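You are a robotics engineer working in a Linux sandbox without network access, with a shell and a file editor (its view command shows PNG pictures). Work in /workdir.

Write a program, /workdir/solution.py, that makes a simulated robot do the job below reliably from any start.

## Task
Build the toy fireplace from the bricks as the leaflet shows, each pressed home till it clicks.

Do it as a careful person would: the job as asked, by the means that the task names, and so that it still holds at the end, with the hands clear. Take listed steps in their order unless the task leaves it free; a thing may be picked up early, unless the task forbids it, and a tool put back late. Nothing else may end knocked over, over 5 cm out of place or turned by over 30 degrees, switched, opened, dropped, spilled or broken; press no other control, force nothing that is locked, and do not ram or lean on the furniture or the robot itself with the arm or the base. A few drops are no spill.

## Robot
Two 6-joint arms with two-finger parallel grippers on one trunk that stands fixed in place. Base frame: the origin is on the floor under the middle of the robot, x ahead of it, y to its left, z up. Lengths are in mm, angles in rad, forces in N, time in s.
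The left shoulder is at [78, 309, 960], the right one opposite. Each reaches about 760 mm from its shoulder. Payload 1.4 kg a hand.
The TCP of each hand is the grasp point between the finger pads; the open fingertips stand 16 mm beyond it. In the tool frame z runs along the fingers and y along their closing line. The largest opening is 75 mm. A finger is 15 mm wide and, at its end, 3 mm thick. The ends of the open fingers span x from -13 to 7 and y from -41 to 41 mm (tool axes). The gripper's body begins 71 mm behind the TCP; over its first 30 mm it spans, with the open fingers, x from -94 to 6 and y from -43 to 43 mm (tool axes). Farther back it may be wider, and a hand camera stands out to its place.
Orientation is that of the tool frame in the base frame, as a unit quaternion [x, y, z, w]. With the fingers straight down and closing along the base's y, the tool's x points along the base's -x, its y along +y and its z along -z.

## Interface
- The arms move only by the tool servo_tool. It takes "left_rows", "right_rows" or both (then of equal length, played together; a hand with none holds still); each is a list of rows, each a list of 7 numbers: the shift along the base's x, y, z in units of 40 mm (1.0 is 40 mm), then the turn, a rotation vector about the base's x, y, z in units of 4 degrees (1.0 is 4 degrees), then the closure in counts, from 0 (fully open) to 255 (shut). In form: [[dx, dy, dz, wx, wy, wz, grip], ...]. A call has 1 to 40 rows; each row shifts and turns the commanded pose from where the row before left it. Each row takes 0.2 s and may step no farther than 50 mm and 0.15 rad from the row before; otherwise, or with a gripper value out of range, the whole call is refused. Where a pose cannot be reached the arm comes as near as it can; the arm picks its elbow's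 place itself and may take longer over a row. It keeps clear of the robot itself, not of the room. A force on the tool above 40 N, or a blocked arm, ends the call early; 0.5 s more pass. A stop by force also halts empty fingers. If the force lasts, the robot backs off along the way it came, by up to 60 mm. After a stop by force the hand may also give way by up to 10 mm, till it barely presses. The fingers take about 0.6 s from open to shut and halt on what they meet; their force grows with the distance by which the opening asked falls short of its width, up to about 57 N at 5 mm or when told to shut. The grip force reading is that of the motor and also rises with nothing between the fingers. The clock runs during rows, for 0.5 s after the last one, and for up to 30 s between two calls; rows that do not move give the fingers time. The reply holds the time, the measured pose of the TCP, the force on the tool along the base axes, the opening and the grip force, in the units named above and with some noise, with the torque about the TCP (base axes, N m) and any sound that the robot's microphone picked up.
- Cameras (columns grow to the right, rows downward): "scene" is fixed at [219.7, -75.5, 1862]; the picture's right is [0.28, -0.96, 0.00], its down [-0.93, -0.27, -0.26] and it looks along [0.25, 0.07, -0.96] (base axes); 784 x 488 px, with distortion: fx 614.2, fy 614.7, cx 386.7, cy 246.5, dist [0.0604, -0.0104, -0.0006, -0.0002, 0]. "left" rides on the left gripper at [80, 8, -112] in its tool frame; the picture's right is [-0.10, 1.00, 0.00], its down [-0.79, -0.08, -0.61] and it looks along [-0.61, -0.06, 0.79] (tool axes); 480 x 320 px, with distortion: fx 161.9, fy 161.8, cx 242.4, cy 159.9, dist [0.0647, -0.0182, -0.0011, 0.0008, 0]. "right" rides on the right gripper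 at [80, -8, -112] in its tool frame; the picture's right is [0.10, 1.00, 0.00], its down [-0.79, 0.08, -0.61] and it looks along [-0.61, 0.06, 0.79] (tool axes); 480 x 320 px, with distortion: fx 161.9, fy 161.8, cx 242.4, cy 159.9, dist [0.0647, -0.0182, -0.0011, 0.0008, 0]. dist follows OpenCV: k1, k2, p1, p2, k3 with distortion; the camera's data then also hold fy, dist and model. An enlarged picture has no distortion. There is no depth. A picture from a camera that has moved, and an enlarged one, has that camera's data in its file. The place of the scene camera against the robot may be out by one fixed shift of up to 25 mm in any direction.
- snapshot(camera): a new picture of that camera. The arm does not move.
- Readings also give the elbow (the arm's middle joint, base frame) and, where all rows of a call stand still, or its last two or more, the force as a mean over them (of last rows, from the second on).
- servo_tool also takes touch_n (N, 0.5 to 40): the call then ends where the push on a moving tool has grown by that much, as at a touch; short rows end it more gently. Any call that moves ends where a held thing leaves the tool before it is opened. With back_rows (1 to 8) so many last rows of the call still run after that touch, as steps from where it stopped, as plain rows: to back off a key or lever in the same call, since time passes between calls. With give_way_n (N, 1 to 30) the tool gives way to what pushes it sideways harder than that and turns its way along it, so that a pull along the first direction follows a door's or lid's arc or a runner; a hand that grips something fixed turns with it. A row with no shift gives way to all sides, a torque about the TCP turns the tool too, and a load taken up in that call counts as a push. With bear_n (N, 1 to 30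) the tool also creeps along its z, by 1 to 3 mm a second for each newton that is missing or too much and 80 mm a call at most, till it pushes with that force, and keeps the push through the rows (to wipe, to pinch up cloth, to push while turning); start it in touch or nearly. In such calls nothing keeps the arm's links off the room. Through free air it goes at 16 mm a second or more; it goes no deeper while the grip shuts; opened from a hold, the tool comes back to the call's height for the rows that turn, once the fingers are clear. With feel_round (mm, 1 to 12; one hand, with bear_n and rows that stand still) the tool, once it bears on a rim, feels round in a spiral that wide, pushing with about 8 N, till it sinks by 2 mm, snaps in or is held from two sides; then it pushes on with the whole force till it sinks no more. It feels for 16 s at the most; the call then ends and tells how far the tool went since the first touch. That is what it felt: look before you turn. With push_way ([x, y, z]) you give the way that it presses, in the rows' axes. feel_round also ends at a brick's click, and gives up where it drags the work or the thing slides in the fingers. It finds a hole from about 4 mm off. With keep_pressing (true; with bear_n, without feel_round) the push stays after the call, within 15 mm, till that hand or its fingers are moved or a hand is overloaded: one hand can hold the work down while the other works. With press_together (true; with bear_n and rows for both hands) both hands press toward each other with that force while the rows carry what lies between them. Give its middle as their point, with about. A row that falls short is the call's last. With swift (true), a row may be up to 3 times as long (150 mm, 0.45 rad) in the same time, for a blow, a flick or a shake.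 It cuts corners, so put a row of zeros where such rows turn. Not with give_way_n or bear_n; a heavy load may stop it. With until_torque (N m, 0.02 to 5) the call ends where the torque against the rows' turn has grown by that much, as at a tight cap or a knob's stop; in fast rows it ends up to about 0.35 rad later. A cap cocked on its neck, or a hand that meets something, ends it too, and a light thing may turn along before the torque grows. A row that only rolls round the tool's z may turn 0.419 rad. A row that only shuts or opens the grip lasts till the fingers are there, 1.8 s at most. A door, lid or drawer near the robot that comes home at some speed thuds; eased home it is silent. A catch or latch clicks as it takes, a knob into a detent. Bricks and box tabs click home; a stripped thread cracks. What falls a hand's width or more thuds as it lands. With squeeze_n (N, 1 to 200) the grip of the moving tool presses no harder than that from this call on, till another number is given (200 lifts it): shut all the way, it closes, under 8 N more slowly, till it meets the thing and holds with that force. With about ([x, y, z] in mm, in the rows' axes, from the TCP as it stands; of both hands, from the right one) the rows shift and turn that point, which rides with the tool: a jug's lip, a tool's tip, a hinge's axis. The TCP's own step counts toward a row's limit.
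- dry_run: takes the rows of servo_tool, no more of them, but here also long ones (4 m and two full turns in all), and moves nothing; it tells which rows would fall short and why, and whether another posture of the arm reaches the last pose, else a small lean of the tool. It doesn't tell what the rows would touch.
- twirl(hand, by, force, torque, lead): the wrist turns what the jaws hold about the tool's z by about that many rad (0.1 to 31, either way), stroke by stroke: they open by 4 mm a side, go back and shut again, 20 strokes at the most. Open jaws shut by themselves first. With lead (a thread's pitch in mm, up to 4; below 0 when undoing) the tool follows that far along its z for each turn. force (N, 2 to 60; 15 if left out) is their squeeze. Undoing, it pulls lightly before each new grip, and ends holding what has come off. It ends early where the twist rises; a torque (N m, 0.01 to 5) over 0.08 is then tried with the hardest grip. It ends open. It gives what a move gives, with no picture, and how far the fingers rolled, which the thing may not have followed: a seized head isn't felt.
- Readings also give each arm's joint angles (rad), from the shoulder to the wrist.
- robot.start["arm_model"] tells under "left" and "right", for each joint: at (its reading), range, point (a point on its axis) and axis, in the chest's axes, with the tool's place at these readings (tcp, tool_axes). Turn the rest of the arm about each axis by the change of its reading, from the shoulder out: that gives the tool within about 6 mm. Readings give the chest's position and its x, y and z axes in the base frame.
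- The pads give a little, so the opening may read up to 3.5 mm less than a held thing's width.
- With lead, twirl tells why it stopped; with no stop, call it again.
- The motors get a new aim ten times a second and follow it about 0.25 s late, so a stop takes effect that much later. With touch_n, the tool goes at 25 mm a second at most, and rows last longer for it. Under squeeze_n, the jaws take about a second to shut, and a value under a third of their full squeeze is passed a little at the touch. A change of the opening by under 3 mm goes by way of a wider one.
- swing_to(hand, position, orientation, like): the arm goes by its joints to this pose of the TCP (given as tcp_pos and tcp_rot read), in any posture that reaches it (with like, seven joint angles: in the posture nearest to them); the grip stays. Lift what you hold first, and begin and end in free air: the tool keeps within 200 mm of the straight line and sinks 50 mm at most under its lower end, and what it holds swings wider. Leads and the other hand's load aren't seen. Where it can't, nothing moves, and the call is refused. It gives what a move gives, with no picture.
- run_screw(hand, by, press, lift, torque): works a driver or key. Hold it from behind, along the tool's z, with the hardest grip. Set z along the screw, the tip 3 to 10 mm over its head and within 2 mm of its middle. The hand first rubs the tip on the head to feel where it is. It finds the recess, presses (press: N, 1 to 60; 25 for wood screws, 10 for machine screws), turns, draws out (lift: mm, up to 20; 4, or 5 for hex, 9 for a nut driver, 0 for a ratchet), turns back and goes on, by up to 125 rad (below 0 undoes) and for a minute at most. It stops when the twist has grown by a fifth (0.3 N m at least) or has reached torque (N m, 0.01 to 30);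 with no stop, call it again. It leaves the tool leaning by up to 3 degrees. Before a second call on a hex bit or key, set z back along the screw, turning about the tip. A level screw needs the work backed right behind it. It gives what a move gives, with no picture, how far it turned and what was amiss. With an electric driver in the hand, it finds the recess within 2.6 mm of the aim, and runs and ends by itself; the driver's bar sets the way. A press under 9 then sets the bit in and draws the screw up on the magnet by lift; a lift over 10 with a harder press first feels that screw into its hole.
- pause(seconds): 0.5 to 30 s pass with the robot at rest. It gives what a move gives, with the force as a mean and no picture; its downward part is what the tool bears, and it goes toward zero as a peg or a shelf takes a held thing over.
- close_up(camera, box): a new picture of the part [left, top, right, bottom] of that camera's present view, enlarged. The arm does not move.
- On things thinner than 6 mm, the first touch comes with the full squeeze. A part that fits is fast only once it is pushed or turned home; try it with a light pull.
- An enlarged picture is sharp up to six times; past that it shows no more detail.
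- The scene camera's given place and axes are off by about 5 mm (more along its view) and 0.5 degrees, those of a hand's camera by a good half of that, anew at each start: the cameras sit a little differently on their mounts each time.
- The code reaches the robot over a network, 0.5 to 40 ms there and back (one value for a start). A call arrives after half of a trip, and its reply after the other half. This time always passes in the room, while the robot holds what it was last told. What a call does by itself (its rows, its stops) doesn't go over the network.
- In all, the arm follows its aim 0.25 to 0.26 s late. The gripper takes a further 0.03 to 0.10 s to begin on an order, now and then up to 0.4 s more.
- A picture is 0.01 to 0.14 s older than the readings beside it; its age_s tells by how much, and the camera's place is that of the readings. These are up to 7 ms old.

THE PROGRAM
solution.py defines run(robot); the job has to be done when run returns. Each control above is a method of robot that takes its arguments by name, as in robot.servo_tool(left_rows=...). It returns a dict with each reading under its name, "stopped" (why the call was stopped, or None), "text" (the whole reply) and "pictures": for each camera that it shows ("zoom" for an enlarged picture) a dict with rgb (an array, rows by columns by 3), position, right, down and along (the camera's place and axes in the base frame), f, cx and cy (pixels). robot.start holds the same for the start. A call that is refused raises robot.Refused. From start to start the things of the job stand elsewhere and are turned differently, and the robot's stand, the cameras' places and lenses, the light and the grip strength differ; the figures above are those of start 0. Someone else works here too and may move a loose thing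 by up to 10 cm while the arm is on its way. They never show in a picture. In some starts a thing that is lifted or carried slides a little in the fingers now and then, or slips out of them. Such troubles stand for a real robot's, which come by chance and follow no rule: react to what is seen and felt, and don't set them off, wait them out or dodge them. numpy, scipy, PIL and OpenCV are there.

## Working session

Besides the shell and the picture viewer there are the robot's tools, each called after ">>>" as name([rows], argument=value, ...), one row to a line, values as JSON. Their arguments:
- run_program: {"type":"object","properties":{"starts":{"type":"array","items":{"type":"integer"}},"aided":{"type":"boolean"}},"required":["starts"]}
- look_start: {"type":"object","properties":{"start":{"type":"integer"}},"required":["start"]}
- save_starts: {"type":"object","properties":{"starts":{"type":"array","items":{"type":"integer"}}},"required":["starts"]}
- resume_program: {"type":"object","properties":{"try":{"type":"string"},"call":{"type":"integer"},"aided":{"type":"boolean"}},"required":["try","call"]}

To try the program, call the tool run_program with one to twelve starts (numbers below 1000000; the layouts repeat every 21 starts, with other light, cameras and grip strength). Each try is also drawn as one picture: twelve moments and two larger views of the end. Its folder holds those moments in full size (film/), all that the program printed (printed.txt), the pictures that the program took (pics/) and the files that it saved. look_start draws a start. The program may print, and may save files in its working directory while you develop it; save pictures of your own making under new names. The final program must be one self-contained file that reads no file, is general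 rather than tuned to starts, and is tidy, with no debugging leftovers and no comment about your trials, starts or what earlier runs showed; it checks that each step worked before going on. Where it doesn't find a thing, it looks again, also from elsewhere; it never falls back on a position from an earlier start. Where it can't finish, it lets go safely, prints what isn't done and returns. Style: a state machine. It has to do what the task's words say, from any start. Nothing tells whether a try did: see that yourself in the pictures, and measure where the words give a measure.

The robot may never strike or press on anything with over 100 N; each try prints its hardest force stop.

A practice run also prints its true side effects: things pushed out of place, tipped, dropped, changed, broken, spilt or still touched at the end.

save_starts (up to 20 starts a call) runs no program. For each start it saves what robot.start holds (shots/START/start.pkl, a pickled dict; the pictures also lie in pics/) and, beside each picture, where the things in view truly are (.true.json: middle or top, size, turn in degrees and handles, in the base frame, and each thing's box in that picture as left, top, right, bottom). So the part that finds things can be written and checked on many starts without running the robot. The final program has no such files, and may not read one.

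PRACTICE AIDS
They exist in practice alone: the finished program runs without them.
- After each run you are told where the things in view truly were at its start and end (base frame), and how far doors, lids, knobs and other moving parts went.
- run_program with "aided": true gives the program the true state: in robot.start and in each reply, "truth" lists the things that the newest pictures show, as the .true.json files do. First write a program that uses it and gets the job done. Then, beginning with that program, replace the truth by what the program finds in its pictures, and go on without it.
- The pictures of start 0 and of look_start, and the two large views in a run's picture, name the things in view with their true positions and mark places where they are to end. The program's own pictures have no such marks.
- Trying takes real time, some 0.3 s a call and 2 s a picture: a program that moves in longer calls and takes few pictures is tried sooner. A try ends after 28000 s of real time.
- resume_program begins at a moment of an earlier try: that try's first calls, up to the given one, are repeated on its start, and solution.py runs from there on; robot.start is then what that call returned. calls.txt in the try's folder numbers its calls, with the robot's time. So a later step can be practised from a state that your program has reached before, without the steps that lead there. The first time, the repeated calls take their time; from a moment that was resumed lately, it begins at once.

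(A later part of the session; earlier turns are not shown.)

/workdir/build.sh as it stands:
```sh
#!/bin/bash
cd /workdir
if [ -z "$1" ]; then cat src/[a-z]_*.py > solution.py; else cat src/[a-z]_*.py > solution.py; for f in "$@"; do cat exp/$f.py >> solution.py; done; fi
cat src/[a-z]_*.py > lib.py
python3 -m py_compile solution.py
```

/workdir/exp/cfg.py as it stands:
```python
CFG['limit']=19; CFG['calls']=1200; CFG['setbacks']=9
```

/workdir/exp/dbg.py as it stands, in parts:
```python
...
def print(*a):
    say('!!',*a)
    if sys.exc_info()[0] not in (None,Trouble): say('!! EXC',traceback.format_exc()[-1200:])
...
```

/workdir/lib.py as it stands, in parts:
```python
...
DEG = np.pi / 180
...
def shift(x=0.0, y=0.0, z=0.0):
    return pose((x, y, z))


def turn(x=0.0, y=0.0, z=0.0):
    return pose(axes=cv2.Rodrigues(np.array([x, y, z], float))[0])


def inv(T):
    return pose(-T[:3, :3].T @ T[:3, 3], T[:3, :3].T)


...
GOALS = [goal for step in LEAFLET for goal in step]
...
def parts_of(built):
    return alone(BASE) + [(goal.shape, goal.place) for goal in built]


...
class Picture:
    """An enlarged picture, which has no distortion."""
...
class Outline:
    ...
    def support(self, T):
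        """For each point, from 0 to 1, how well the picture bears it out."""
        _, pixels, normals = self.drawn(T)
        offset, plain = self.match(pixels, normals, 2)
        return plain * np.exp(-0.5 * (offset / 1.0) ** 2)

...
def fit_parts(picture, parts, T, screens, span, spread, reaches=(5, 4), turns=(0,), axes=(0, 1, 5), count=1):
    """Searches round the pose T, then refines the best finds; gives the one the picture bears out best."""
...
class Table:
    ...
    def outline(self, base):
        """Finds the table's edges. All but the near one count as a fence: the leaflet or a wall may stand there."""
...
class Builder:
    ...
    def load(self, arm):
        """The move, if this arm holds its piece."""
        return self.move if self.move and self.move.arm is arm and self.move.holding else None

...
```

View /workdir/tmp/a.png

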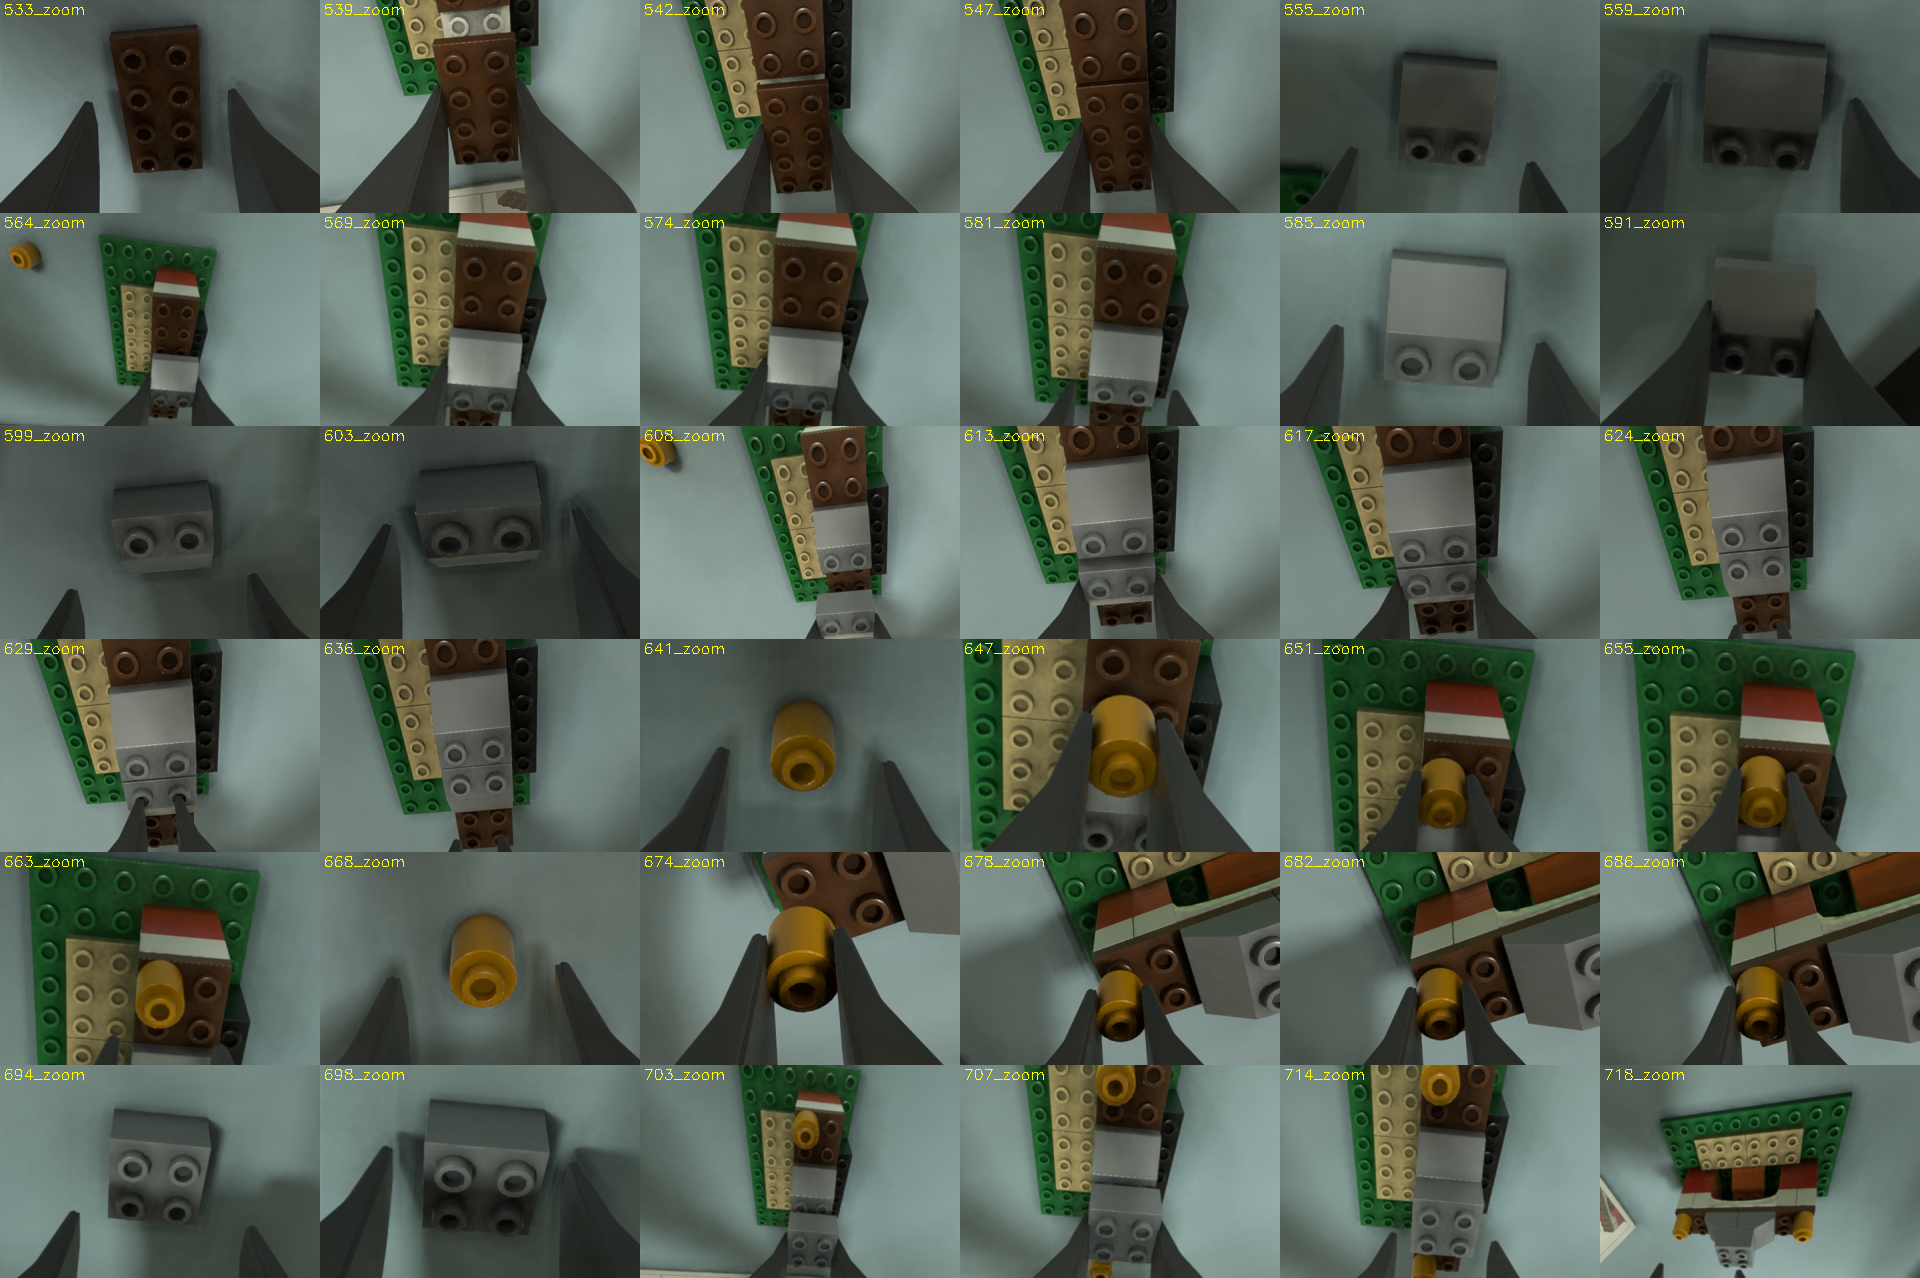

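```bash
cd /workdir && cat runs/035_start67/pics/703_zoom.json | head -c 600; echo; cat > tmp/v67.py <<'E'
import json,sys
sys.path.insert(0,'/workdir')
from lib import *
for n in (608,703,714):
    d=json.load(open(f'runs/035_start67/pics/{n}_zoom.json')); d['rgb']=cv2.imread(f'runs/035_start67/pics/{n}_zoom.png')[:,:,::-1]
    p=Picture(d)
    base=shift(412,6,740)@turn(z=-1*DEG)
    for name,built in (('two',GOALS[:14]),('one',GOALS[:1]+GOALS[2:14])):
        f=fit_parts(p,parts_of(built),inv(p.read)@base,[],25,(20,20,20,.1,.1,.1),(9,8,7,6,5,4),np.arange(-4,5)*.02,count=8)
        print(n,name,'%.2f'%f.quality,[(int((f.outline.owner==k).sum()),round(float(f.support[f.outline.owner==k].mean()),2)) for k in ((1,2) if name=='two' else (1,))])
E
./py tmp/v67.py
```

```text
{"position": [309.4, 20.7, 971.6], "right": [-0.1242, 0.9921, -0.0207], "down": [0.6334, 0.0953, 0.7679], "along": [0.7638, 0.0823, -0.6402], "f": 316.2, "cx": 254.1, "cy": 300.5, "age_s": 0.071}
608 two 0.68 [(37, 0.85), (247, 0.82)]
608 one 0.65 [(244, 0.49)]
703 two 0.65 [(28, 0.82), (244, 0.65)]
703 one 0.63 [(188, 0.5)]
714 two 0.62 [(28, 0.83), (244, 0.61)]
714 one 0.60 [(184, 0.42)]
```

```bash
cd /workdir && cp solution.py final035.py && echo "CFG['limit']=19; CFG['calls']=1600" > exp/cfg.py && ./build.sh rec dbg cfg
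```

```text
(no output)
```

>>> run_program(starts=[68,69,70,71,72,73,74,75,76,77,78,79])

```text
start 68: the program ran to its end; ended at 1179 s after 773 calls; force stops 0; side effects: none; picture: runs/036_start68/film.png
truly, at the start (base frame, mm): green base plate middle [546.0, -180.0, 745.0], turned 179.0 degrees; black one-by-four brick middle [512.0, -26.0, 752.0], turned -137.0 degrees; black one-by-four brick middle [655.0, -325.0, 752.0], turned -157.0 degrees; orange two-by-two sloped brick middle [368.0, -305.0, 752.0], turned -64.0 degrees; beige two-by-three building plate middle [577.0, 155.0, 745.0], turned 118.0 degrees; beige two-by-three building plate middle [428.0, -44.0, 745.0], turned -31.0 degrees; red two-by-two brick middle [594.0, -85.0, 752.0], turned 62.0 degrees; red two-by-two brick middle [632.0, 59.0, 752.0], turned -13.0 degrees; red two-by-two brick middle [440.0, 269.0, 752.0], turned 121.0 degrees; red two-by-two brick middle [507.0, -277.0, 752.0], turned 15.0 degrees; white two-by-six arch brick middle [575.0, -443.0, 752.0], turned 61.0 degrees; white one-by-two brick middle [659.0, -271.0, 752.0], turned -131.0 degrees; white one-by-two brick middle [474.0, 67.0, 752.0], turned -30.0 degrees; brown two-by-four building plate middle [455.0, 143.0, 745.0], turned -151.0 degrees; brown two-by-four building plate middle [631.0, 255.0, 745.0], turned 122.0 degrees; grey two-by-two sloped brick middle [421.0, -588.0, 752.0], turned -14.0 degrees
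truly, at the end (base frame, mm): green base plate middle [450.0, -202.0, 745.0], turned 178.0 degrees; black one-by-four brick middle [448.0, -242.0, 758.0], turned 178.0 degrees; black one-by-four brick middle [448.0, -242.0, 777.0], turned 178.0 degrees; orange two-by-two sloped brick middle [450.0, -218.0, 758.0], turned 88.0 degrees; beige two-by-three building plate middle [475.0, -187.0, 752.0], turned -2.0 degrees; beige two-by-three building plate middle [427.0, -185.0, 752.0], turned 178.0 degrees; red two-by-two brick middle [497.0, -220.0, 777.0], turned -92.0 degrees; red two-by-two brick middle [402.0, -216.0, 777.0], turned -92.0 degrees; red two-by-two brick middle [402.0, -216.0, 758.0], turned 178.0 degrees; red two-by-two brick middle [497.0, -220.0, 758.0], turned 88.0 degrees; white two-by-six arch brick middle [450.0, -218.0, 797.0], turned -2.0 degrees; white one-by-two brick middle [506.0, -220.0, 797.0], turned 88.0 degrees; white one-by-two brick middle [394.0, -216.0, 797.0], turned -92.0 degrees; brown two-by-four building plate middle [482.0, -219.0, 809.0], turned 178.0 degrees; brown two-by-four building plate middle [418.0, -217.0, 809.0], turned -2.0 degrees; grey two-by-two sloped brick middle [466.0, -219.0, 822.0], turned -2.0 degrees
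built 19 latched 19 finished True calls 773 real 1774

start 69: the program ran to its end; ended at 941 s after 634 calls; force stops 0; side effects: none; picture: runs/036_start69/film.png
truly, at the start (base frame, mm): green base plate middle [483.0, -186.0, 745.0], turned -92.0 degrees; black one-by-four brick middle [426.0, -22.0, 752.0], turned 95.0 degrees; black one-by-four brick middle [512.0, -345.0, 752.0], turned 8.0 degrees; orange two-by-two sloped brick middle [323.0, -244.0, 752.0], turned 98.0 degrees; beige two-by-three building plate middle [338.0, -46.0, 745.0], turned 178.0 degrees; beige two-by-three building plate middle [491.0, -473.0, 745.0], turned -122.0 degrees; red two-by-two brick middle [405.0, 330.0, 752.0], turned -64.0 degrees; red two-by-two brick middle [454.0, 108.0, 752.0], turned 18.0 degrees; red two-by-two brick middle [555.0, 126.0, 752.0], turned 76.0 degrees; red two-by-two brick middle [308.0, -299.0, 752.0], turned -144.0 degrees; white two-by-six arch brick middle [380.0, -336.0, 752.0], turned 70.0 degrees; white one-by-two brick middle [585.0, -302.0, 752.0], turned -4.0 degrees; white one-by-two brick middle [558.0, -64.0, 752.0], turned 147.0 degrees; brown two-by-four building plate middle [590.0, -151.0, 745.0], turned 83.0 degrees; brown two-by-four building plate middle [369.0, 133.0, 745.0], turned -23.0 degrees; grey two-by-two sloped brick middle [427.0, -481.0, 752.0], turned -12.0 degrees
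truly, at the end (base frame, mm): green base plate middle [483.0, -186.0, 745.0], turned -92.0 degrees; black one-by-four brick middle [523.0, -187.0, 758.0], turned -92.0 degrees; black one-by-four brick middle [523.0, -187.0, 777.0], turned -92.0 degrees; orange two-by-two sloped brick middle [499.0, -187.0, 758.0], turned 178.0 degrees; beige two-by-three building plate middle [468.0, -162.0, 752.0], turned 88.0 degrees; beige two-by-three building plate middle [466.0, -210.0, 752.0], turned 88.0 degrees; red two-by-two brick middle [501.0, -139.0, 777.0], turned -2.0 degrees; red two-by-two brick middle [498.0, -235.0, 758.0], turned -2.0 degrees; red two-by-two brick middle [498.0, -235.0, 777.0], turned -2.0 degrees; red two-by-two brick middle [501.0, -139.0, 758.0], turned -2.0 degrees; white two-by-six arch brick middle [499.0, -187.0, 796.0], turned 88.0 degrees; white one-by-two brick middle [501.0, -131.0, 796.0], turned 178.0 degrees; white one-by-two brick middle [497.0, -243.0, 796.0], turned 178.0 degrees; brown two-by-four building plate middle [500.0, -155.0, 809.0], turned -92.0 degrees; brown two-by-four building plate middle [498.0, -219.0, 809.0], turned 88.0 degrees; grey two-by-two sloped brick middle [499.0, -203.0, 822.0], turned -92.0 degrees
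built 19 latched 19 finished True calls 634 real 1411

start 70: the program ran to its end; ended at 1129 s after 731 calls; force stops 0; side effects: none; picture: runs/036_start70/film.png
truly, at the start (base frame, mm): green base plate middle [549.0, 90.0, 745.0], turned -93.0 degrees; black one-by-four brick middle [383.0, 31.0, 752.0], turned 164.0 degrees; black one-by-four brick middle [551.0, -290.0, 752.0], turned 30.0 degrees; orange two-by-two sloped brick middle [481.0, -250.0, 752.0], turned 97.0 degrees; beige two-by-three building plate middle [471.0, 269.0, 745.0], turned 63.0 degrees; beige two-by-three building plate middle [337.0, -331.0, 745.0], turned -134.0 degrees; red two-by-two brick middle [600.0, 376.0, 752.0], turned -94.0 degrees; red two-by-two brick middle [311.0, -2.0, 752.0], turned 109.0 degrees; red two-by-two brick middle [388.0, 290.0, 752.0], turned -92.0 degrees; red two-by-two brick middle [403.0, -165.0, 752.0], turned 92.0 degrees; white two-by-six arch brick middle [331.0, -219.0, 752.0], turned -104.0 degrees; white one-by-two brick middle [399.0, -80.0, 752.0], turned -165.0 degrees; white one-by-two brick middle [395.0, 413.0, 752.0], turned -9.0 degrees; brown two-by-four building plate middle [510.0, 443.0, 745.0], turned -4.0 degrees; brown two-by-four building plate middle [391.0, 158.0, 745.0], turned 52.0 degrees; grey two-by-two sloped brick middle [428.0, -441.0, 752.0], turned -167.0 degrees
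truly, at the end (base frame, mm): green base plate middle [485.0, 141.0, 745.0], turned -90.0 degrees; black one-by-four brick middle [525.0, 141.0, 758.0], turned -90.0 degrees; black one-by-four brick middle [525.0, 141.0, 777.0], turned 90.0 degrees; orange two-by-two sloped brick middle [501.0, 141.0, 758.0], turned -180.0 degrees; beige two-by-three building plate middle [469.0, 165.0, 752.0], turned 90.0 degrees; beige two-by-three building plate middle [469.0, 117.0, 752.0], turned -90.0 degrees; red two-by-two brick middle [501.0, 189.0, 777.0], turned -180.0 degrees; red two-by-two brick middle [501.0, 189.0, 758.0], turned -180.0 degrees; red two-by-two brick middle [501.0, 93.0, 758.0], turned -180.0 degrees; red two-by-two brick middle [501.0, 93.0, 777.0], turned 90.0 degrees; white two-by-six arch brick middle [501.0, 141.0, 796.0], turned 90.0 degrees; white one-by-two brick middle [501.0, 197.0, 796.0], turned 0.0 degrees; white one-by-two brick middle [501.0, 85.0, 797.0], turned 0.0 degrees; brown two-by-four building plate middle [501.0, 173.0, 809.0], turned -90.0 degrees; brown two-by-four building plate middle [501.0, 109.0, 809.0], turned -90.0 degrees; grey two-by-two sloped brick middle [501.0, 125.0, 822.0], turned -90.0 degrees
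built 19 latched 19 finished True calls 731 real 1728

start 71: the program ran to its end; ended at 2373 s after 817 calls; force stops 0; side effects: none; picture: runs/036_start71/film.png
truly, at the start (base frame, mm): green base plate middle [391.0, -15.0, 745.0], turned -90.0 degrees; black one-by-four brick middle [363.0, 436.0, 752.0], turned 23.0 degrees; black one-by-four brick middle [397.0, -333.0, 752.0], turned 27.0 degrees; orange two-by-two sloped brick middle [295.0, -110.0, 752.0], turned -78.0 degrees; beige two-by-three building plate middle [485.0, 27.0, 745.0], turned 25.0 degrees; beige two-by-three building plate middle [486.0, -153.0, 745.0], turned -83.0 degrees; red two-by-two brick middle [348.0, 254.0, 752.0], turned 29.0 degrees; red two-by-two brick middle [519.0, 261.0, 752.0], turned 8.0 degrees; red two-by-two brick middle [565.0, 341.0, 752.0], turned 68.0 degrees; red two-by-two brick middle [234.0, -114.0, 752.0], turned 107.0 degrees; white two-by-six arch brick middle [360.0, -251.0, 752.0], turned 152.0 degrees; white one-by-two brick middle [507.0, -387.0, 752.0], turned -102.0 degrees; white one-by-two brick middle [499.0, 130.0, 752.0], turned 159.0 degrees; brown two-by-four building plate middle [412.0, 136.0, 745.0], turned -68.0 degrees; brown two-by-four building plate middle [249.0, 159.0, 745.0], turned -48.0 degrees; grey two-by-two sloped brick middle [244.0, -294.0, 752.0], turned -84.0 degrees
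truly, at the end (base frame, mm): green base plate middle [431.0, -28.0, 745.0], turned -82.0 degrees; black one-by-four brick middle [391.0, -34.0, 758.0], turned -82.0 degrees; black one-by-four brick middle [391.0, -34.0, 777.0], turned 98.0 degrees; orange two-by-two sloped brick middle [415.0, -30.0, 758.0], turned 8.0 degrees; beige two-by-three building plate middle [443.0, -2.0, 752.0], turned -82.0 degrees; beige two-by-three building plate middle [450.0, -49.0, 752.0], turned -82.0 degrees; red two-by-two brick middle [408.0, 17.0, 777.0], turned 98.0 degrees; red two-by-two brick middle [422.0, -78.0, 777.0], turned 8.0 degrees; red two-by-two brick middle [422.0, -78.0, 758.0], turned -172.0 degrees; white two-by-six arch brick middle [415.0, -30.0, 797.0], turned -82.0 degrees; white one-by-two brick middle [407.0, 25.0, 797.0], turned 8.0 degrees; white one-by-two brick middle [423.0, -86.0, 797.0], turned 8.0 degrees; brown two-by-four building plate middle [419.0, -62.0, 809.0], turned -82.0 degrees; brown two-by-four building plate middle [410.0, 1.0, 809.0], turned -82.0 degrees; grey two-by-two sloped brick middle [475.0, -414.0, 746.0], turned 90.0 degrees; grey two-by-two sloped brick middle [367.0, -399.0, 752.0], turned 0.0 degrees
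built 14 latched 14 finished False calls 817 real 3758

start 72: the program ran to its end; ended at 1767 s after 1136 calls; force stops 0; side effects: none; picture: runs/036_start72/film.png
truly, at the start (base frame, mm): green base plate middle [548.0, -183.0, 745.0], turned -108.0 degrees; black one-by-four brick middle [440.0, 319.0, 752.0], turned -100.0 degrees; black one-by-four brick middle [628.0, -434.0, 752.0], turned -87.0 degrees; orange two-by-two sloped brick middle [565.0, -526.0, 752.0], turned 4.0 degrees; beige two-by-three building plate middle [405.0, 181.0, 745.0], turned -153.0 degrees; beige two-by-three building plate middle [484.0, -49.0, 745.0], turned -171.0 degrees; red two-by-two brick middle [626.0, -52.0, 752.0], turned 4.0 degrees; red two-by-two brick middle [604.0, 219.0, 752.0], turned -132.0 degrees; red two-by-two brick middle [424.0, 97.0, 752.0], turned 111.0 degrees; red two-by-two brick middle [493.0, -487.0, 752.0], turned -115.0 degrees; white two-by-six arch brick middle [472.0, -348.0, 752.0], turned 54.0 degrees; white one-by-two brick middle [650.0, -124.0, 752.0], turned -50.0 degrees; white one-by-two brick middle [573.0, -29.0, 752.0], turned -140.0 degrees; brown two-by-four building plate middle [498.0, 31.0, 745.0], turned -55.0 degrees; brown two-by-four building plate middle [684.0, 94.0, 745.0], turned -143.0 degrees; grey two-by-two sloped brick middle [583.0, -334.0, 752.0], turned 83.0 degrees
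truly, at the end (base frame, mm): green base plate middle [532.0, -237.0, 745.0], turned -98.0 degrees; black one-by-four brick middle [492.0, -232.0, 758.0], turned -98.0 degrees; black one-by-four brick middle [492.0, -231.0, 777.0], turned 82.0 degrees; orange two-by-two sloped brick middle [516.0, -235.0, 758.0], turned -8.0 degrees; beige two-by-three building plate middle [551.0, -216.0, 752.0], turned 82.0 degrees; beige two-by-three building plate middle [544.0, -263.0, 752.0], turned 82.0 degrees; red two-by-two brick middle [523.0, -188.0, 777.0], turned 82.0 degrees; red two-by-two brick middle [509.0, -283.0, 777.0], turned -99.0 degrees; red two-by-two brick middle [523.0, -188.0, 758.0], turned 82.0 degrees; red two-by-two brick middle [509.0, -283.0, 758.0], turned -98.0 degrees; white two-by-six arch brick middle [516.0, -235.0, 796.0], turned 82.0 degrees; white one-by-two brick middle [524.0, -180.0, 796.0], turned -8.0 degrees; white one-by-two brick middle [508.0, -290.0, 797.0], turned 171.0 degrees; brown two-by-four building plate middle [511.0, -267.0, 809.0], turned -98.0 degrees; brown two-by-four building plate middle [521.0, -203.0, 809.0], turned -98.0 degrees; grey two-by-two sloped brick middle [518.0, -219.0, 822.0], turned 82.0 degrees
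built 19 latched 19 finished True calls 1136 real 2942

start 73: the program ran to its end; ended at 1284 s after 854 calls; force stops 0; side effects: none; picture: runs/036_start73/film.png
truly, at the start (base frame, mm): green base plate middle [552.0, -141.0, 745.0], turned 98.0 degrees; black one-by-four brick middle [622.0, 60.0, 752.0], turned 134.0 degrees; black one-by-four brick middle [412.0, -514.0, 752.0], turned -135.0 degrees; orange two-by-two sloped brick middle [447.0, -263.0, 752.0], turned -129.0 degrees; beige two-by-three building plate middle [459.0, 279.0, 745.0], turned 39.0 degrees; beige two-by-three building plate middle [673.0, -99.0, 745.0], turned 113.0 degrees; red two-by-two brick middle [478.0, 44.0, 752.0], turned -175.0 degrees; red two-by-two brick middle [377.0, 43.0, 752.0], turned 29.0 degrees; red two-by-two brick middle [460.0, 109.0, 752.0], turned 131.0 degrees; red two-by-two brick middle [627.0, -307.0, 752.0], turned 78.0 degrees; white two-by-six arch brick middle [521.0, -421.0, 752.0], turned 87.0 degrees; white one-by-two brick middle [478.0, -316.0, 752.0], turned 173.0 degrees; white one-by-two brick middle [393.0, 374.0, 752.0], turned -178.0 degrees; brown two-by-four building plate middle [574.0, 177.0, 745.0], turned 95.0 degrees; brown two-by-four building plate middle [551.0, 32.0, 745.0], turned 96.0 degrees; grey two-by-two sloped brick middle [487.0, -512.0, 752.0], turned -132.0 degrees
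truly, at the end (base frame, mm): green base plate middle [503.0, -135.0, 745.0], turned 96.0 degrees; black one-by-four brick middle [543.0, -131.0, 777.0], turned 96.0 degrees; black one-by-four brick middle [543.0, -131.0, 758.0], turned 96.0 degrees; orange two-by-two sloped brick middle [519.0, -134.0, 758.0], turned -174.0 degrees; beige two-by-three building plate middle [490.0, -161.0, 752.0], turned -84.0 degrees; beige two-by-three building plate middle [485.0, -113.0, 752.0], turned -84.0 degrees; red two-by-two brick middle [524.0, -182.0, 758.0], turned -174.0 degrees; red two-by-two brick middle [514.0, -86.0, 758.0], turned 96.0 degrees; red two-by-two brick middle [514.0, -86.0, 777.0], turned -84.0 degrees; red two-by-two brick middle [524.0, -182.0, 777.0], turned 6.0 degrees; white two-by-six arch brick middle [519.0, -134.0, 797.0], turned -84.0 degrees; white one-by-two brick middle [513.0, -78.0, 797.0], turned -174.0 degrees; white one-by-two brick middle [525.0, -190.0, 796.0], turned 6.0 degrees; brown two-by-four building plate middle [516.0, -102.0, 809.0], turned -84.0 degrees; brown two-by-four building plate middle [522.0, -166.0, 809.0], turned -84.0 degrees; grey two-by-two sloped brick middle [521.0, -150.0, 822.0], turned -84.0 degrees
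built 19 latched 19 finished True calls 854 real 1915

start 74: the program ran to its end; ended at 1022 s after 652 calls; force stops 0; side effects: none; picture: runs/036_start74/film.png
truly, at the start (base frame, mm): green base plate middle [473.0, -53.0, 745.0], turned 159.0 degrees; black one-by-four brick middle [425.0, -177.0, 752.0], turned 178.0 degrees; black one-by-four brick middle [333.0, -158.0, 752.0], turned 120.0 degrees; orange two-by-two sloped brick middle [558.0, -277.0, 752.0], turned 3.0 degrees; beige two-by-three building plate middle [521.0, -177.0, 745.0], turned -17.0 degrees; beige two-by-three building plate middle [352.0, -534.0, 745.0], turned 130.0 degrees; red two-by-two brick middle [336.0, -47.0, 752.0], turned 38.0 degrees; red two-by-two brick middle [415.0, 143.0, 752.0], turned -49.0 degrees; red two-by-two brick middle [512.0, 114.0, 752.0], turned -138.0 degrees; red two-by-two brick middle [457.0, -333.0, 752.0], turned -156.0 degrees; white two-by-six arch brick middle [481.0, -458.0, 752.0], turned -132.0 degrees; white one-by-two brick middle [549.0, -337.0, 752.0], turned 23.0 degrees; white one-by-two brick middle [521.0, 187.0, 752.0], turned -1.0 degrees; brown two-by-four building plate middle [548.0, 298.0, 745.0], turned 121.0 degrees; brown two-by-four building plate middle [379.0, -296.0, 745.0], turned 176.0 degrees; grey two-by-two sloped brick middle [618.0, -344.0, 752.0], turned 23.0 degrees
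truly, at the end (base frame, mm): green base plate middle [443.0, -20.0, 745.0], turned 144.0 degrees; black one-by-four brick middle [420.0, -53.0, 758.0], turned -36.0 degrees; black one-by-four brick middle [420.0, -53.0, 777.0], turned -36.0 degrees; orange two-by-two sloped brick middle [434.0, -33.0, 758.0], turned 54.0 degrees; beige two-by-three building plate middle [472.0, -22.0, 752.0], turned -36.0 degrees; beige two-by-three building plate middle [433.0, 7.0, 752.0], turned -36.0 degrees; red two-by-two brick middle [473.0, -61.0, 758.0], turned 54.0 degrees; red two-by-two brick middle [395.0, -5.0, 758.0], turned 54.0 degrees; red two-by-two brick middle [395.0, -5.0, 777.0], turned 54.0 degrees; red two-by-two brick middle [473.0, -61.0, 777.0], turned -126.0 degrees; white two-by-six arch brick middle [434.0, -33.0, 796.0], turned 144.0 degrees; white one-by-two brick middle [479.0, -66.0, 796.0], turned 54.0 degrees; white one-by-two brick middle [388.0, -1.0, 796.0], turned 54.0 degrees; brown two-by-four building plate middle [408.0, -15.0, 809.0], turned 144.0 degrees; brown two-by-four building plate middle [460.0, -52.0, 809.0], turned 144.0 degrees; grey two-by-two sloped brick middle [421.0, -24.0, 822.0], turned 144.0 degrees
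built 19 latched 19 finished True calls 652 real 1557

start 75: the program ran to its end; ended at 1081 s after 722 calls; force stops 0; side effects: none; picture: runs/036_start75/film.png
truly, at the start (base frame, mm): green base plate middle [547.0, -202.0, 745.0], turned -91.0 degrees; black one-by-four brick middle [532.0, 239.0, 752.0], turned 14.0 degrees; black one-by-four brick middle [395.0, -424.0, 752.0], turned -28.0 degrees; orange two-by-two sloped brick middle [483.0, -591.0, 752.0], turned 168.0 degrees; beige two-by-three building plate middle [704.0, 220.0, 745.0], turned -5.0 degrees; beige two-by-three building plate middle [449.0, -256.0, 745.0], turned 174.0 degrees; red two-by-two brick middle [381.0, 33.0, 752.0], turned 59.0 degrees; red two-by-two brick middle [535.0, -23.0, 752.0], turned -31.0 degrees; red two-by-two brick middle [527.0, -87.0, 752.0], turned -2.0 degrees; red two-by-two brick middle [567.0, -342.0, 752.0], turned 125.0 degrees; white two-by-six arch brick middle [678.0, -237.0, 752.0], turned -146.0 degrees; white one-by-two brick middle [368.0, -542.0, 752.0], turned -79.0 degrees; white one-by-two brick middle [731.0, 43.0, 752.0], turned 163.0 degrees; brown two-by-four building plate middle [494.0, 51.0, 745.0], turned 118.0 degrees; brown two-by-four building plate middle [386.0, -184.0, 745.0], turned -107.0 degrees; grey two-by-two sloped brick middle [641.0, -363.0, 752.0], turned -155.0 degrees
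truly, at the end (base frame, mm): green base plate middle [528.0, -223.0, 745.0], turned -91.0 degrees; black one-by-four brick middle [568.0, -224.0, 777.0], turned -91.0 degrees; black one-by-four brick middle [568.0, -224.0, 758.0], turned -91.0 degrees; orange two-by-two sloped brick middle [544.0, -223.0, 758.0], turned 178.0 degrees; beige two-by-three building plate middle [512.0, -247.0, 752.0], turned 89.0 degrees; beige two-by-three building plate middle [513.0, -199.0, 752.0], turned -91.0 degrees; red two-by-two brick middle [543.0, -271.0, 758.0], turned -1.0 degrees; red two-by-two brick middle [543.0, -271.0, 777.0], turned 89.0 degrees; red two-by-two brick middle [545.0, -175.0, 758.0], turned -1.0 degrees; red two-by-two brick middle [545.0, -175.0, 777.0], turned 179.0 degrees; white two-by-six arch brick middle [544.0, -223.0, 796.0], turned 89.0 degrees; white one-by-two brick middle [546.0, -167.0, 797.0], turned 179.0 degrees; white one-by-two brick middle [543.0, -279.0, 796.0], turned -1.0 degrees; brown two-by-four building plate middle [544.0, -255.0, 809.0], turned 89.0 degrees; brown two-by-four building plate middle [545.0, -191.0, 809.0], turned 89.0 degrees; grey two-by-two sloped brick middle [544.0, -239.0, 822.0], turned -91.0 degrees
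built 19 latched 19 finished True calls 722 real 1722

start 76: the program ran to its end; ended at 1209 s after 764 calls; force stops 0; side effects: none; picture: runs/036_start76/film.png
truly, at the start (base frame, mm): green base plate middle [486.0, -8.0, 745.0], turned 125.0 degrees; black one-by-four brick middle [411.0, 336.0, 752.0], turned -4.0 degrees; black one-by-four brick middle [524.0, -385.0, 752.0], turned 5.0 degrees; orange two-by-two sloped brick middle [363.0, -54.0, 752.0], turned -141.0 degrees; beige two-by-three building plate middle [678.0, -13.0, 745.0], turned 92.0 degrees; beige two-by-three building plate middle [485.0, -327.0, 745.0], turned -92.0 degrees; red two-by-two brick middle [675.0, 310.0, 752.0], turned -172.0 degrees; red two-by-two brick middle [646.0, 99.0, 752.0], turned -164.0 degrees; red two-by-two brick middle [432.0, 157.0, 752.0], turned 100.0 degrees; red two-by-two brick middle [616.0, -86.0, 752.0], turned -162.0 degrees; white two-by-six arch brick middle [502.0, -189.0, 752.0], turned -87.0 degrees; white one-by-two brick middle [600.0, -318.0, 752.0], turned 98.0 degrees; white one-by-two brick middle [557.0, 121.0, 752.0], turned -179.0 degrees; brown two-by-four building plate middle [550.0, 346.0, 745.0], turned 107.0 degrees; brown two-by-four building plate middle [565.0, 210.0, 745.0], turned -46.0 degrees; grey two-by-two sloped brick middle [693.0, -275.0, 752.0], turned -86.0 degrees
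truly, at the end (base frame, mm): green base plate middle [446.0, -16.0, 745.0], turned 125.0 degrees; black one-by-four brick middle [413.0, -39.0, 777.0], turned -55.0 degrees; black one-by-four brick middle [413.0, -39.0, 758.0], turned 125.0 degrees; orange two-by-two sloped brick middle [433.0, -25.0, 758.0], turned 35.0 degrees; beige two-by-three building plate middle [473.0, -26.0, 752.0], turned -55.0 degrees; beige two-by-three building plate middle [445.0, 13.0, 752.0], turned -55.0 degrees; red two-by-two brick middle [460.0, -64.0, 777.0], turned 125.0 degrees; red two-by-two brick middle [405.0, 14.0, 777.0], turned -145.0 degrees; red two-by-two brick middle [460.0, -64.0, 758.0], turned 125.0 degrees; red two-by-two brick middle [405.0, 14.0, 758.0], turned -145.0 degrees; white two-by-six arch brick middle [433.0, -25.0, 797.0], turned -55.0 degrees; white one-by-two brick middle [465.0, -71.0, 796.0], turned 35.0 degrees; white one-by-two brick middle [401.0, 21.0, 797.0], turned 35.0 degrees; brown two-by-four building plate middle [415.0, 1.0, 809.0], turned -55.0 degrees; brown two-by-four building plate middle [451.0, -51.0, 809.0], turned -55.0 degrees; grey two-by-two sloped brick middle [424.0, -12.0, 822.0], turned 125.0 degrees
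built 19 latched 19 finished True calls 764 real 1871

start 77: the program ran to its end; ended at 978 s after 651 calls; force stops 0; side effects: none; picture: runs/036_start77/film.png
truly, at the start (base frame, mm): green base plate middle [489.0, -51.0, 745.0], turned -96.0 degrees; black one-by-four brick middle [601.0, 87.0, 752.0], turned -166.0 degrees; black one-by-four brick middle [603.0, -194.0, 752.0], turned -23.0 degrees; orange two-by-two sloped brick middle [444.0, -195.0, 752.0], turned 41.0 degrees; beige two-by-three building plate middle [366.0, -247.0, 745.0], turned 143.0 degrees; beige two-by-three building plate middle [346.0, -509.0, 745.0], turned 18.0 degrees; red two-by-two brick middle [410.0, 150.0, 752.0], turned -68.0 degrees; red two-by-two brick middle [378.0, 32.0, 752.0], turned 118.0 degrees; red two-by-two brick middle [486.0, 98.0, 752.0], turned 170.0 degrees; red two-by-two brick middle [554.0, -566.0, 752.0], turned -105.0 degrees; white two-by-six arch brick middle [465.0, -429.0, 752.0], turned -115.0 degrees; white one-by-two brick middle [589.0, -499.0, 752.0], turned 97.0 degrees; white one-by-two brick middle [340.0, 224.0, 752.0], turned -170.0 degrees; brown two-by-four building plate middle [363.0, -129.0, 745.0], turned -39.0 degrees; brown two-by-four building plate middle [466.0, 183.0, 745.0], turned -85.0 degrees; grey two-by-two sloped brick middle [434.0, -286.0, 752.0], turned 145.0 degrees
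truly, at the end (base frame, mm): green base plate middle [454.0, -72.0, 745.0], turned -81.0 degrees; black one-by-four brick middle [415.0, -78.0, 777.0], turned 99.0 degrees; black one-by-four brick middle [415.0, -78.0, 758.0], turned 99.0 degrees; orange two-by-two sloped brick middle [438.0, -74.0, 758.0], turned 9.0 degrees; beige two-by-three building plate middle [466.0, -45.0, 752.0], turned 99.0 degrees; beige two-by-three building plate middle [474.0, -93.0, 752.0], turned -81.0 degrees; red two-by-two brick middle [431.0, -27.0, 777.0], turned 9.0 degrees; red two-by-two brick middle [446.0, -122.0, 758.0], turned 99.0 degrees; red two-by-two brick middle [431.0, -27.0, 758.0], turned -171.0 degrees; red two-by-two brick middle [446.0, -122.0, 777.0], turned 9.0 degrees; white two-by-six arch brick middle [438.0, -74.0, 796.0], turned 99.0 degrees; white one-by-two brick middle [430.0, -19.0, 796.0], turned 9.0 degrees; white one-by-two brick middle [447.0, -130.0, 796.0], turned -171.0 degrees; brown two-by-four building plate middle [443.0, -106.0, 809.0], turned -81.0 degrees; brown two-by-four building plate middle [433.0, -43.0, 809.0], turned -81.0 degrees; grey two-by-two sloped brick middle [441.0, -90.0, 822.0], turned -81.0 degrees
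built 19 latched 19 finished True calls 651 real 1511

start 78: the program ran to its end; ended at 1082 s after 693 calls; force stops 0; side effects: none; picture: runs/036_start78/film.png
truly, at the start (base frame, mm): green base plate middle [592.0, -96.0, 745.0], turned -174.0 degrees; black one-by-four brick middle [367.0, -181.0, 752.0], turned 100.0 degrees; black one-by-four brick middle [533.0, -300.0, 752.0], turned -56.0 degrees; orange two-by-two sloped brick middle [390.0, -536.0, 752.0], turned -106.0 degrees; beige two-by-three building plate middle [416.0, 65.0, 745.0], turned -59.0 degrees; beige two-by-three building plate middle [554.0, -379.0, 745.0], turned 18.0 degrees; red two-by-two brick middle [493.0, 23.0, 752.0], turned -21.0 degrees; red two-by-two brick middle [466.0, 274.0, 752.0], turned -119.0 degrees; red two-by-two brick middle [589.0, 267.0, 752.0], turned -72.0 degrees; red two-by-two brick middle [574.0, -206.0, 752.0], turned -113.0 degrees; white two-by-six arch brick middle [409.0, -277.0, 752.0], turned 143.0 degrees; white one-by-two brick middle [543.0, -532.0, 752.0], turned 19.0 degrees; white one-by-two brick middle [481.0, 333.0, 752.0], turned 145.0 degrees; brown two-by-four building plate middle [615.0, 339.0, 745.0], turned 116.0 degrees; brown two-by-four building plate middle [639.0, 108.0, 745.0], turned -141.0 degrees; grey two-by-two sloped brick middle [650.0, -281.0, 752.0], turned -159.0 degrees
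truly, at the end (base frame, mm): green base plate middle [434.0, -79.0, 745.0], turned -173.0 degrees; black one-by-four brick middle [439.0, -118.0, 777.0], turned 7.0 degrees; black one-by-four brick middle [439.0, -118.0, 758.0], turned 7.0 degrees; orange two-by-two sloped brick middle [436.0, -95.0, 758.0], turned 97.0 degrees; beige two-by-three building plate middle [408.0, -66.0, 752.0], turned -173.0 degrees; beige two-by-three building plate middle [456.0, -60.0, 752.0], turned 7.0 degrees; red two-by-two brick middle [388.0, -100.0, 758.0], turned -83.0 degrees; red two-by-two brick middle [484.0, -89.0, 777.0], turned -173.0 degrees; red two-by-two brick middle [388.0, -100.0, 777.0], turned 7.0 degrees; red two-by-two brick middle [484.0, -89.0, 758.0], turned 7.0 degrees; white two-by-six arch brick middle [436.0, -95.0, 797.0], turned -173.0 degrees; white one-by-two brick middle [492.0, -88.0, 796.0], turned 97.0 degrees; white one-by-two brick middle [380.0, -101.0, 797.0], turned 97.0 degrees; brown two-by-four building plate middle [468.0, -91.0, 809.0], turned -173.0 degrees; brown two-by-four building plate middle [404.0, -98.0, 809.0], turned 7.0 degrees; grey two-by-two sloped brick middle [452.0, -92.0, 822.0], turned 7.0 degrees
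built 19 latched 19 finished True calls 693 real 1719

start 79: the program ran to its end; ended at 1351 s after 879 calls; force stops 0; side effects: none; picture: runs/036_start79/film.png
truly, at the start (base frame, mm): green base plate middle [664.0, -100.0, 745.0], turned 77.0 degrees; black one-by-four brick middle [483.0, -26.0, 752.0], turned -138.0 degrees; black one-by-four brick middle [539.0, -283.0, 752.0], turned 5.0 degrees; orange two-by-two sloped brick middle [663.0, -259.0, 752.0], turned -76.0 degrees; beige two-by-three building plate middle [430.0, 387.0, 745.0], turned -54.0 degrees; beige two-by-three building plate middle [455.0, -236.0, 745.0], turned 122.0 degrees; red two-by-two brick middle [621.0, 68.0, 752.0], turned -171.0 degrees; red two-by-two brick middle [600.0, 205.0, 752.0], turned 156.0 degrees; red two-by-two brick middle [627.0, 275.0, 752.0], turned -110.0 degrees; red two-by-two brick middle [724.0, -401.0, 752.0], turned 136.0 degrees; white two-by-six arch brick middle [449.0, -117.0, 752.0], turned 24.0 degrees; white one-by-two brick middle [470.0, -381.0, 752.0], turned 122.0 degrees; white one-by-two brick middle [450.0, 238.0, 752.0], turned 42.0 degrees; brown two-by-four building plate middle [528.0, 291.0, 745.0], turned 167.0 degrees; brown two-by-four building plate middle [503.0, 86.0, 745.0], turned -80.0 degrees; grey two-by-two sloped brick middle [533.0, -498.0, 752.0], turned 130.0 degrees
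truly, at the end (base frame, mm): green base plate middle [475.0, -160.0, 745.0], turned 76.0 degrees; black one-by-four brick middle [437.0, -150.0, 777.0], turned -104.0 degrees; black one-by-four brick middle [436.0, -150.0, 758.0], turned 76.0 degrees; orange two-by-two sloped brick middle [460.0, -156.0, 758.0], turned -14.0 degrees; beige two-by-three building plate middle [496.0, -140.0, 752.0], turned -104.0 degrees; beige two-by-three building plate middle [485.0, -187.0, 752.0], turned 76.0 degrees; red two-by-two brick middle [471.0, -109.0, 777.0], turned 166.0 degrees; red two-by-two brick middle [448.0, -202.0, 758.0], turned 76.0 degrees; red two-by-two brick middle [471.0, -109.0, 758.0], turned 166.0 degrees; red two-by-two brick middle [448.0, -202.0, 777.0], turned 76.0 degrees; white two-by-six arch brick middle [460.0, -156.0, 797.0], turned 76.0 degrees; white one-by-two brick middle [447.0, -210.0, 797.0], turned 166.0 degrees; white one-by-two brick middle [473.0, -101.0, 797.0], turned -14.0 degrees; brown two-by-four building plate middle [468.0, -125.0, 809.0], turned 76.0 degrees; brown two-by-four building plate middle [452.0, -187.0, 809.0], turned -104.0 degrees; grey two-by-two sloped brick middle [464.0, -140.0, 822.0], turned 76.0 degrees
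built 19 latched 19 finished True calls 879 real 2004
```

```bash
cd /workdir; cp final035.py solution.py; ./st.py 036 | cut -c1-260
```

```text
036_start68 gre~:D bla:nnP bla:P ora:nP bei:! bei:|P bei~: bei:n|nP red:pnnP red~: red:P red~: red:pnP red~: red:P whi:P whi~: whi:P whi~: whi:P bro~: bro:P bro~: bro:P gre~: gre:P gre:nPO gre:P yel:nP yel~: yel:nnP
      182 !! PICK: the beige 2x3 plate is not where it was
      773 !! The fireplace is built.
036_start69 bro~: bla:P bla:P ora:P bei:|P bei:|P red:P red:nP red~: red:P red~: red:P whi:nP whi:nnnP whi:OpR bro:P bro:nP gre:P gre:P gre:nP yel:P yel~: yel:P
      634 !! The fireplace is built.
036_start70 gre~:D gre~:K bla:P bla~: bla:P ora~: ora:P bei:|P bei~: bei:n|P red:P red:P red:P red~: red:P whi:P whi~: whi:nP whi:P bro:P bro:P gre~: gre:npnPO| gre~: gre:pR yel:pnOnP yel:nP gre~: gre:P
      731 !! The fireplace is built.
036_start71 gre~:K! bla:P bla:nP ora:nnnP bei:n!|P gre~:! gre~:D bei:|P gre~:D red:nnP red:OpOr|P red:pR red:npR whi:nP whi:P whi~: whi:P bro:P bro:! bro~: bro:P gre:!|! gre~: gre~:! gre~:! gre~:!!
      121 !! RAKE: the grey sloped brick is not where it was
      256 !! CHECK: the base plate is not where it was
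      284 !! PICK: the grey 2x2 brick is not where it was
      602 !! PICK: the right arm fell short
      652 !! CARRY: stopped in row 13 (right hand): the held thing left the tool; the commanded pose is now the measured one
      656 !! PRESS: the grey sloped brick is not seen at its place
      787 !! PICK: the grey sloped brick is not where it was
      804 !! PICK: the grey sloped brick is not where it was
      814 !! PICK: the grey sloped brick is not where it was
      814 !! Not done: grey sloped brick, grey sloped brick, grey 2x2 brick, yellow round brick, yellow round brick
036_start72 gre~:D whi~: bro~:K! bro~:K bro~:K bla~: bla:nnP bla~: bla:P ora~: ora:P bei:n|P bei~: bei:|nP red:P red:P red~: red:P red~: red:pnP whi~: whi:P whi:P whi~: whi:P bro~: bro:P bro~: bro:nnpnnnpnnpnpnpnpnpnnnnpnpnpnpnpnp!nnnnnpnnpnpnpnpnnnnnpnn!nnnnn
      114 !! RAKE: the brown 2x4 plate is not where it was
      736 !! SEAT: the brown 2x4 plate does not go onto its studs
      820 !! SEAT: the brown 2x4 plate does not go onto its studs
      918 !! SEAT: the brown 2x4 plate does not go onto its studs
      1136 !! The fireplace is built.
036_start73 gre~: gre~:D bei~: bla:nnP bla~: bla:nnnnP ora:P bei~: bei:|P bei~: bei:|P red:P red:P red~: red:P red~:! red~: red:nP whi:nP whi:P whi~: whi:P bro~: bro:nnnnP bro~: bro:P gre:P gre:PO| yel:nP gre:P yel~: yel:nP
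      412 !! PICK: the red 2x2 brick is not where it was
      854 !! The fireplace is built.
036_start74 gre~:D bla:nnP bla:P ora~: ora:P bei:|P bei:n|P red:P red:P red:P red:P whi:nP whi:P whi:pnPO|P bro:P bro:P gre:P gre~: gre:P yel:P gre:P yel:nP
      652 !! The fireplace is built.
036_start75 gre~:D whi~: yel~: whi~:K bla:P bla~: bla:nP ora:P bei:|nP bei~: bei:|P red:nP red:P red:P red:nP whi:nnnP whi:P whi~: whi:P bro:nP bro~: bro:P gre:P gre~: gre:pR yel:P gre:P yel:n
      722 !! The fireplace is built.
036_start76 gre~:D bei~:K bei~: bla:P bla:nnnnnpR ora:P bei:|P bei~: bei:nn|P red:nP red~: red:P red~: red:nnP red~: red:pRO|P whi:P whi:P whi~: whi:P bro:nnP bro:nP gre:npR gre~: gre:pR gre:nP yel:nnP yel:P
      764 !! The fireplace is built.
036_start77 gre~:D bla:nP bla:! bla:nP ora:OpR bei:|P bei:|P red:P red:P red:nnP red:nP whi~: whi:P whi:P whi~: whi:P bro:P bro:nP gre:P gre:pR gre:nP yel:nP yel:n
      127 !! PICK: the black 1x4 brick is not where it was
      651 !! The fireplace is built.
036_start78 gre~: gre~:D bla:P bla:P ora:PO bei:|P bei:|P red:P red:nP red~: red:P red:pnP whi:P whi:nP whi:P bro~: bro:nP bro~: bro:P gre:P gre~: gre:nnpR yel~: yel:On gre:nnOpR yel:nP
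      693 !! The fireplace is built.
036_start79 bei~: whi~: gre~:D red~:K bla:nP bla:P ora~: ora:nnnPO|P bei:|P bei~: bei:|nP red~: red:nP red~: red:nOpR red~: red:nP red~: red:P whi:P whi:nP whi~: whi:P bro~: bro:P bro~: bro:nP gre:P gre~: gre:nnnPO|P yel:P yel~: yel:pnP gre:OpOr|P
      879 !! The fireplace is built.
```

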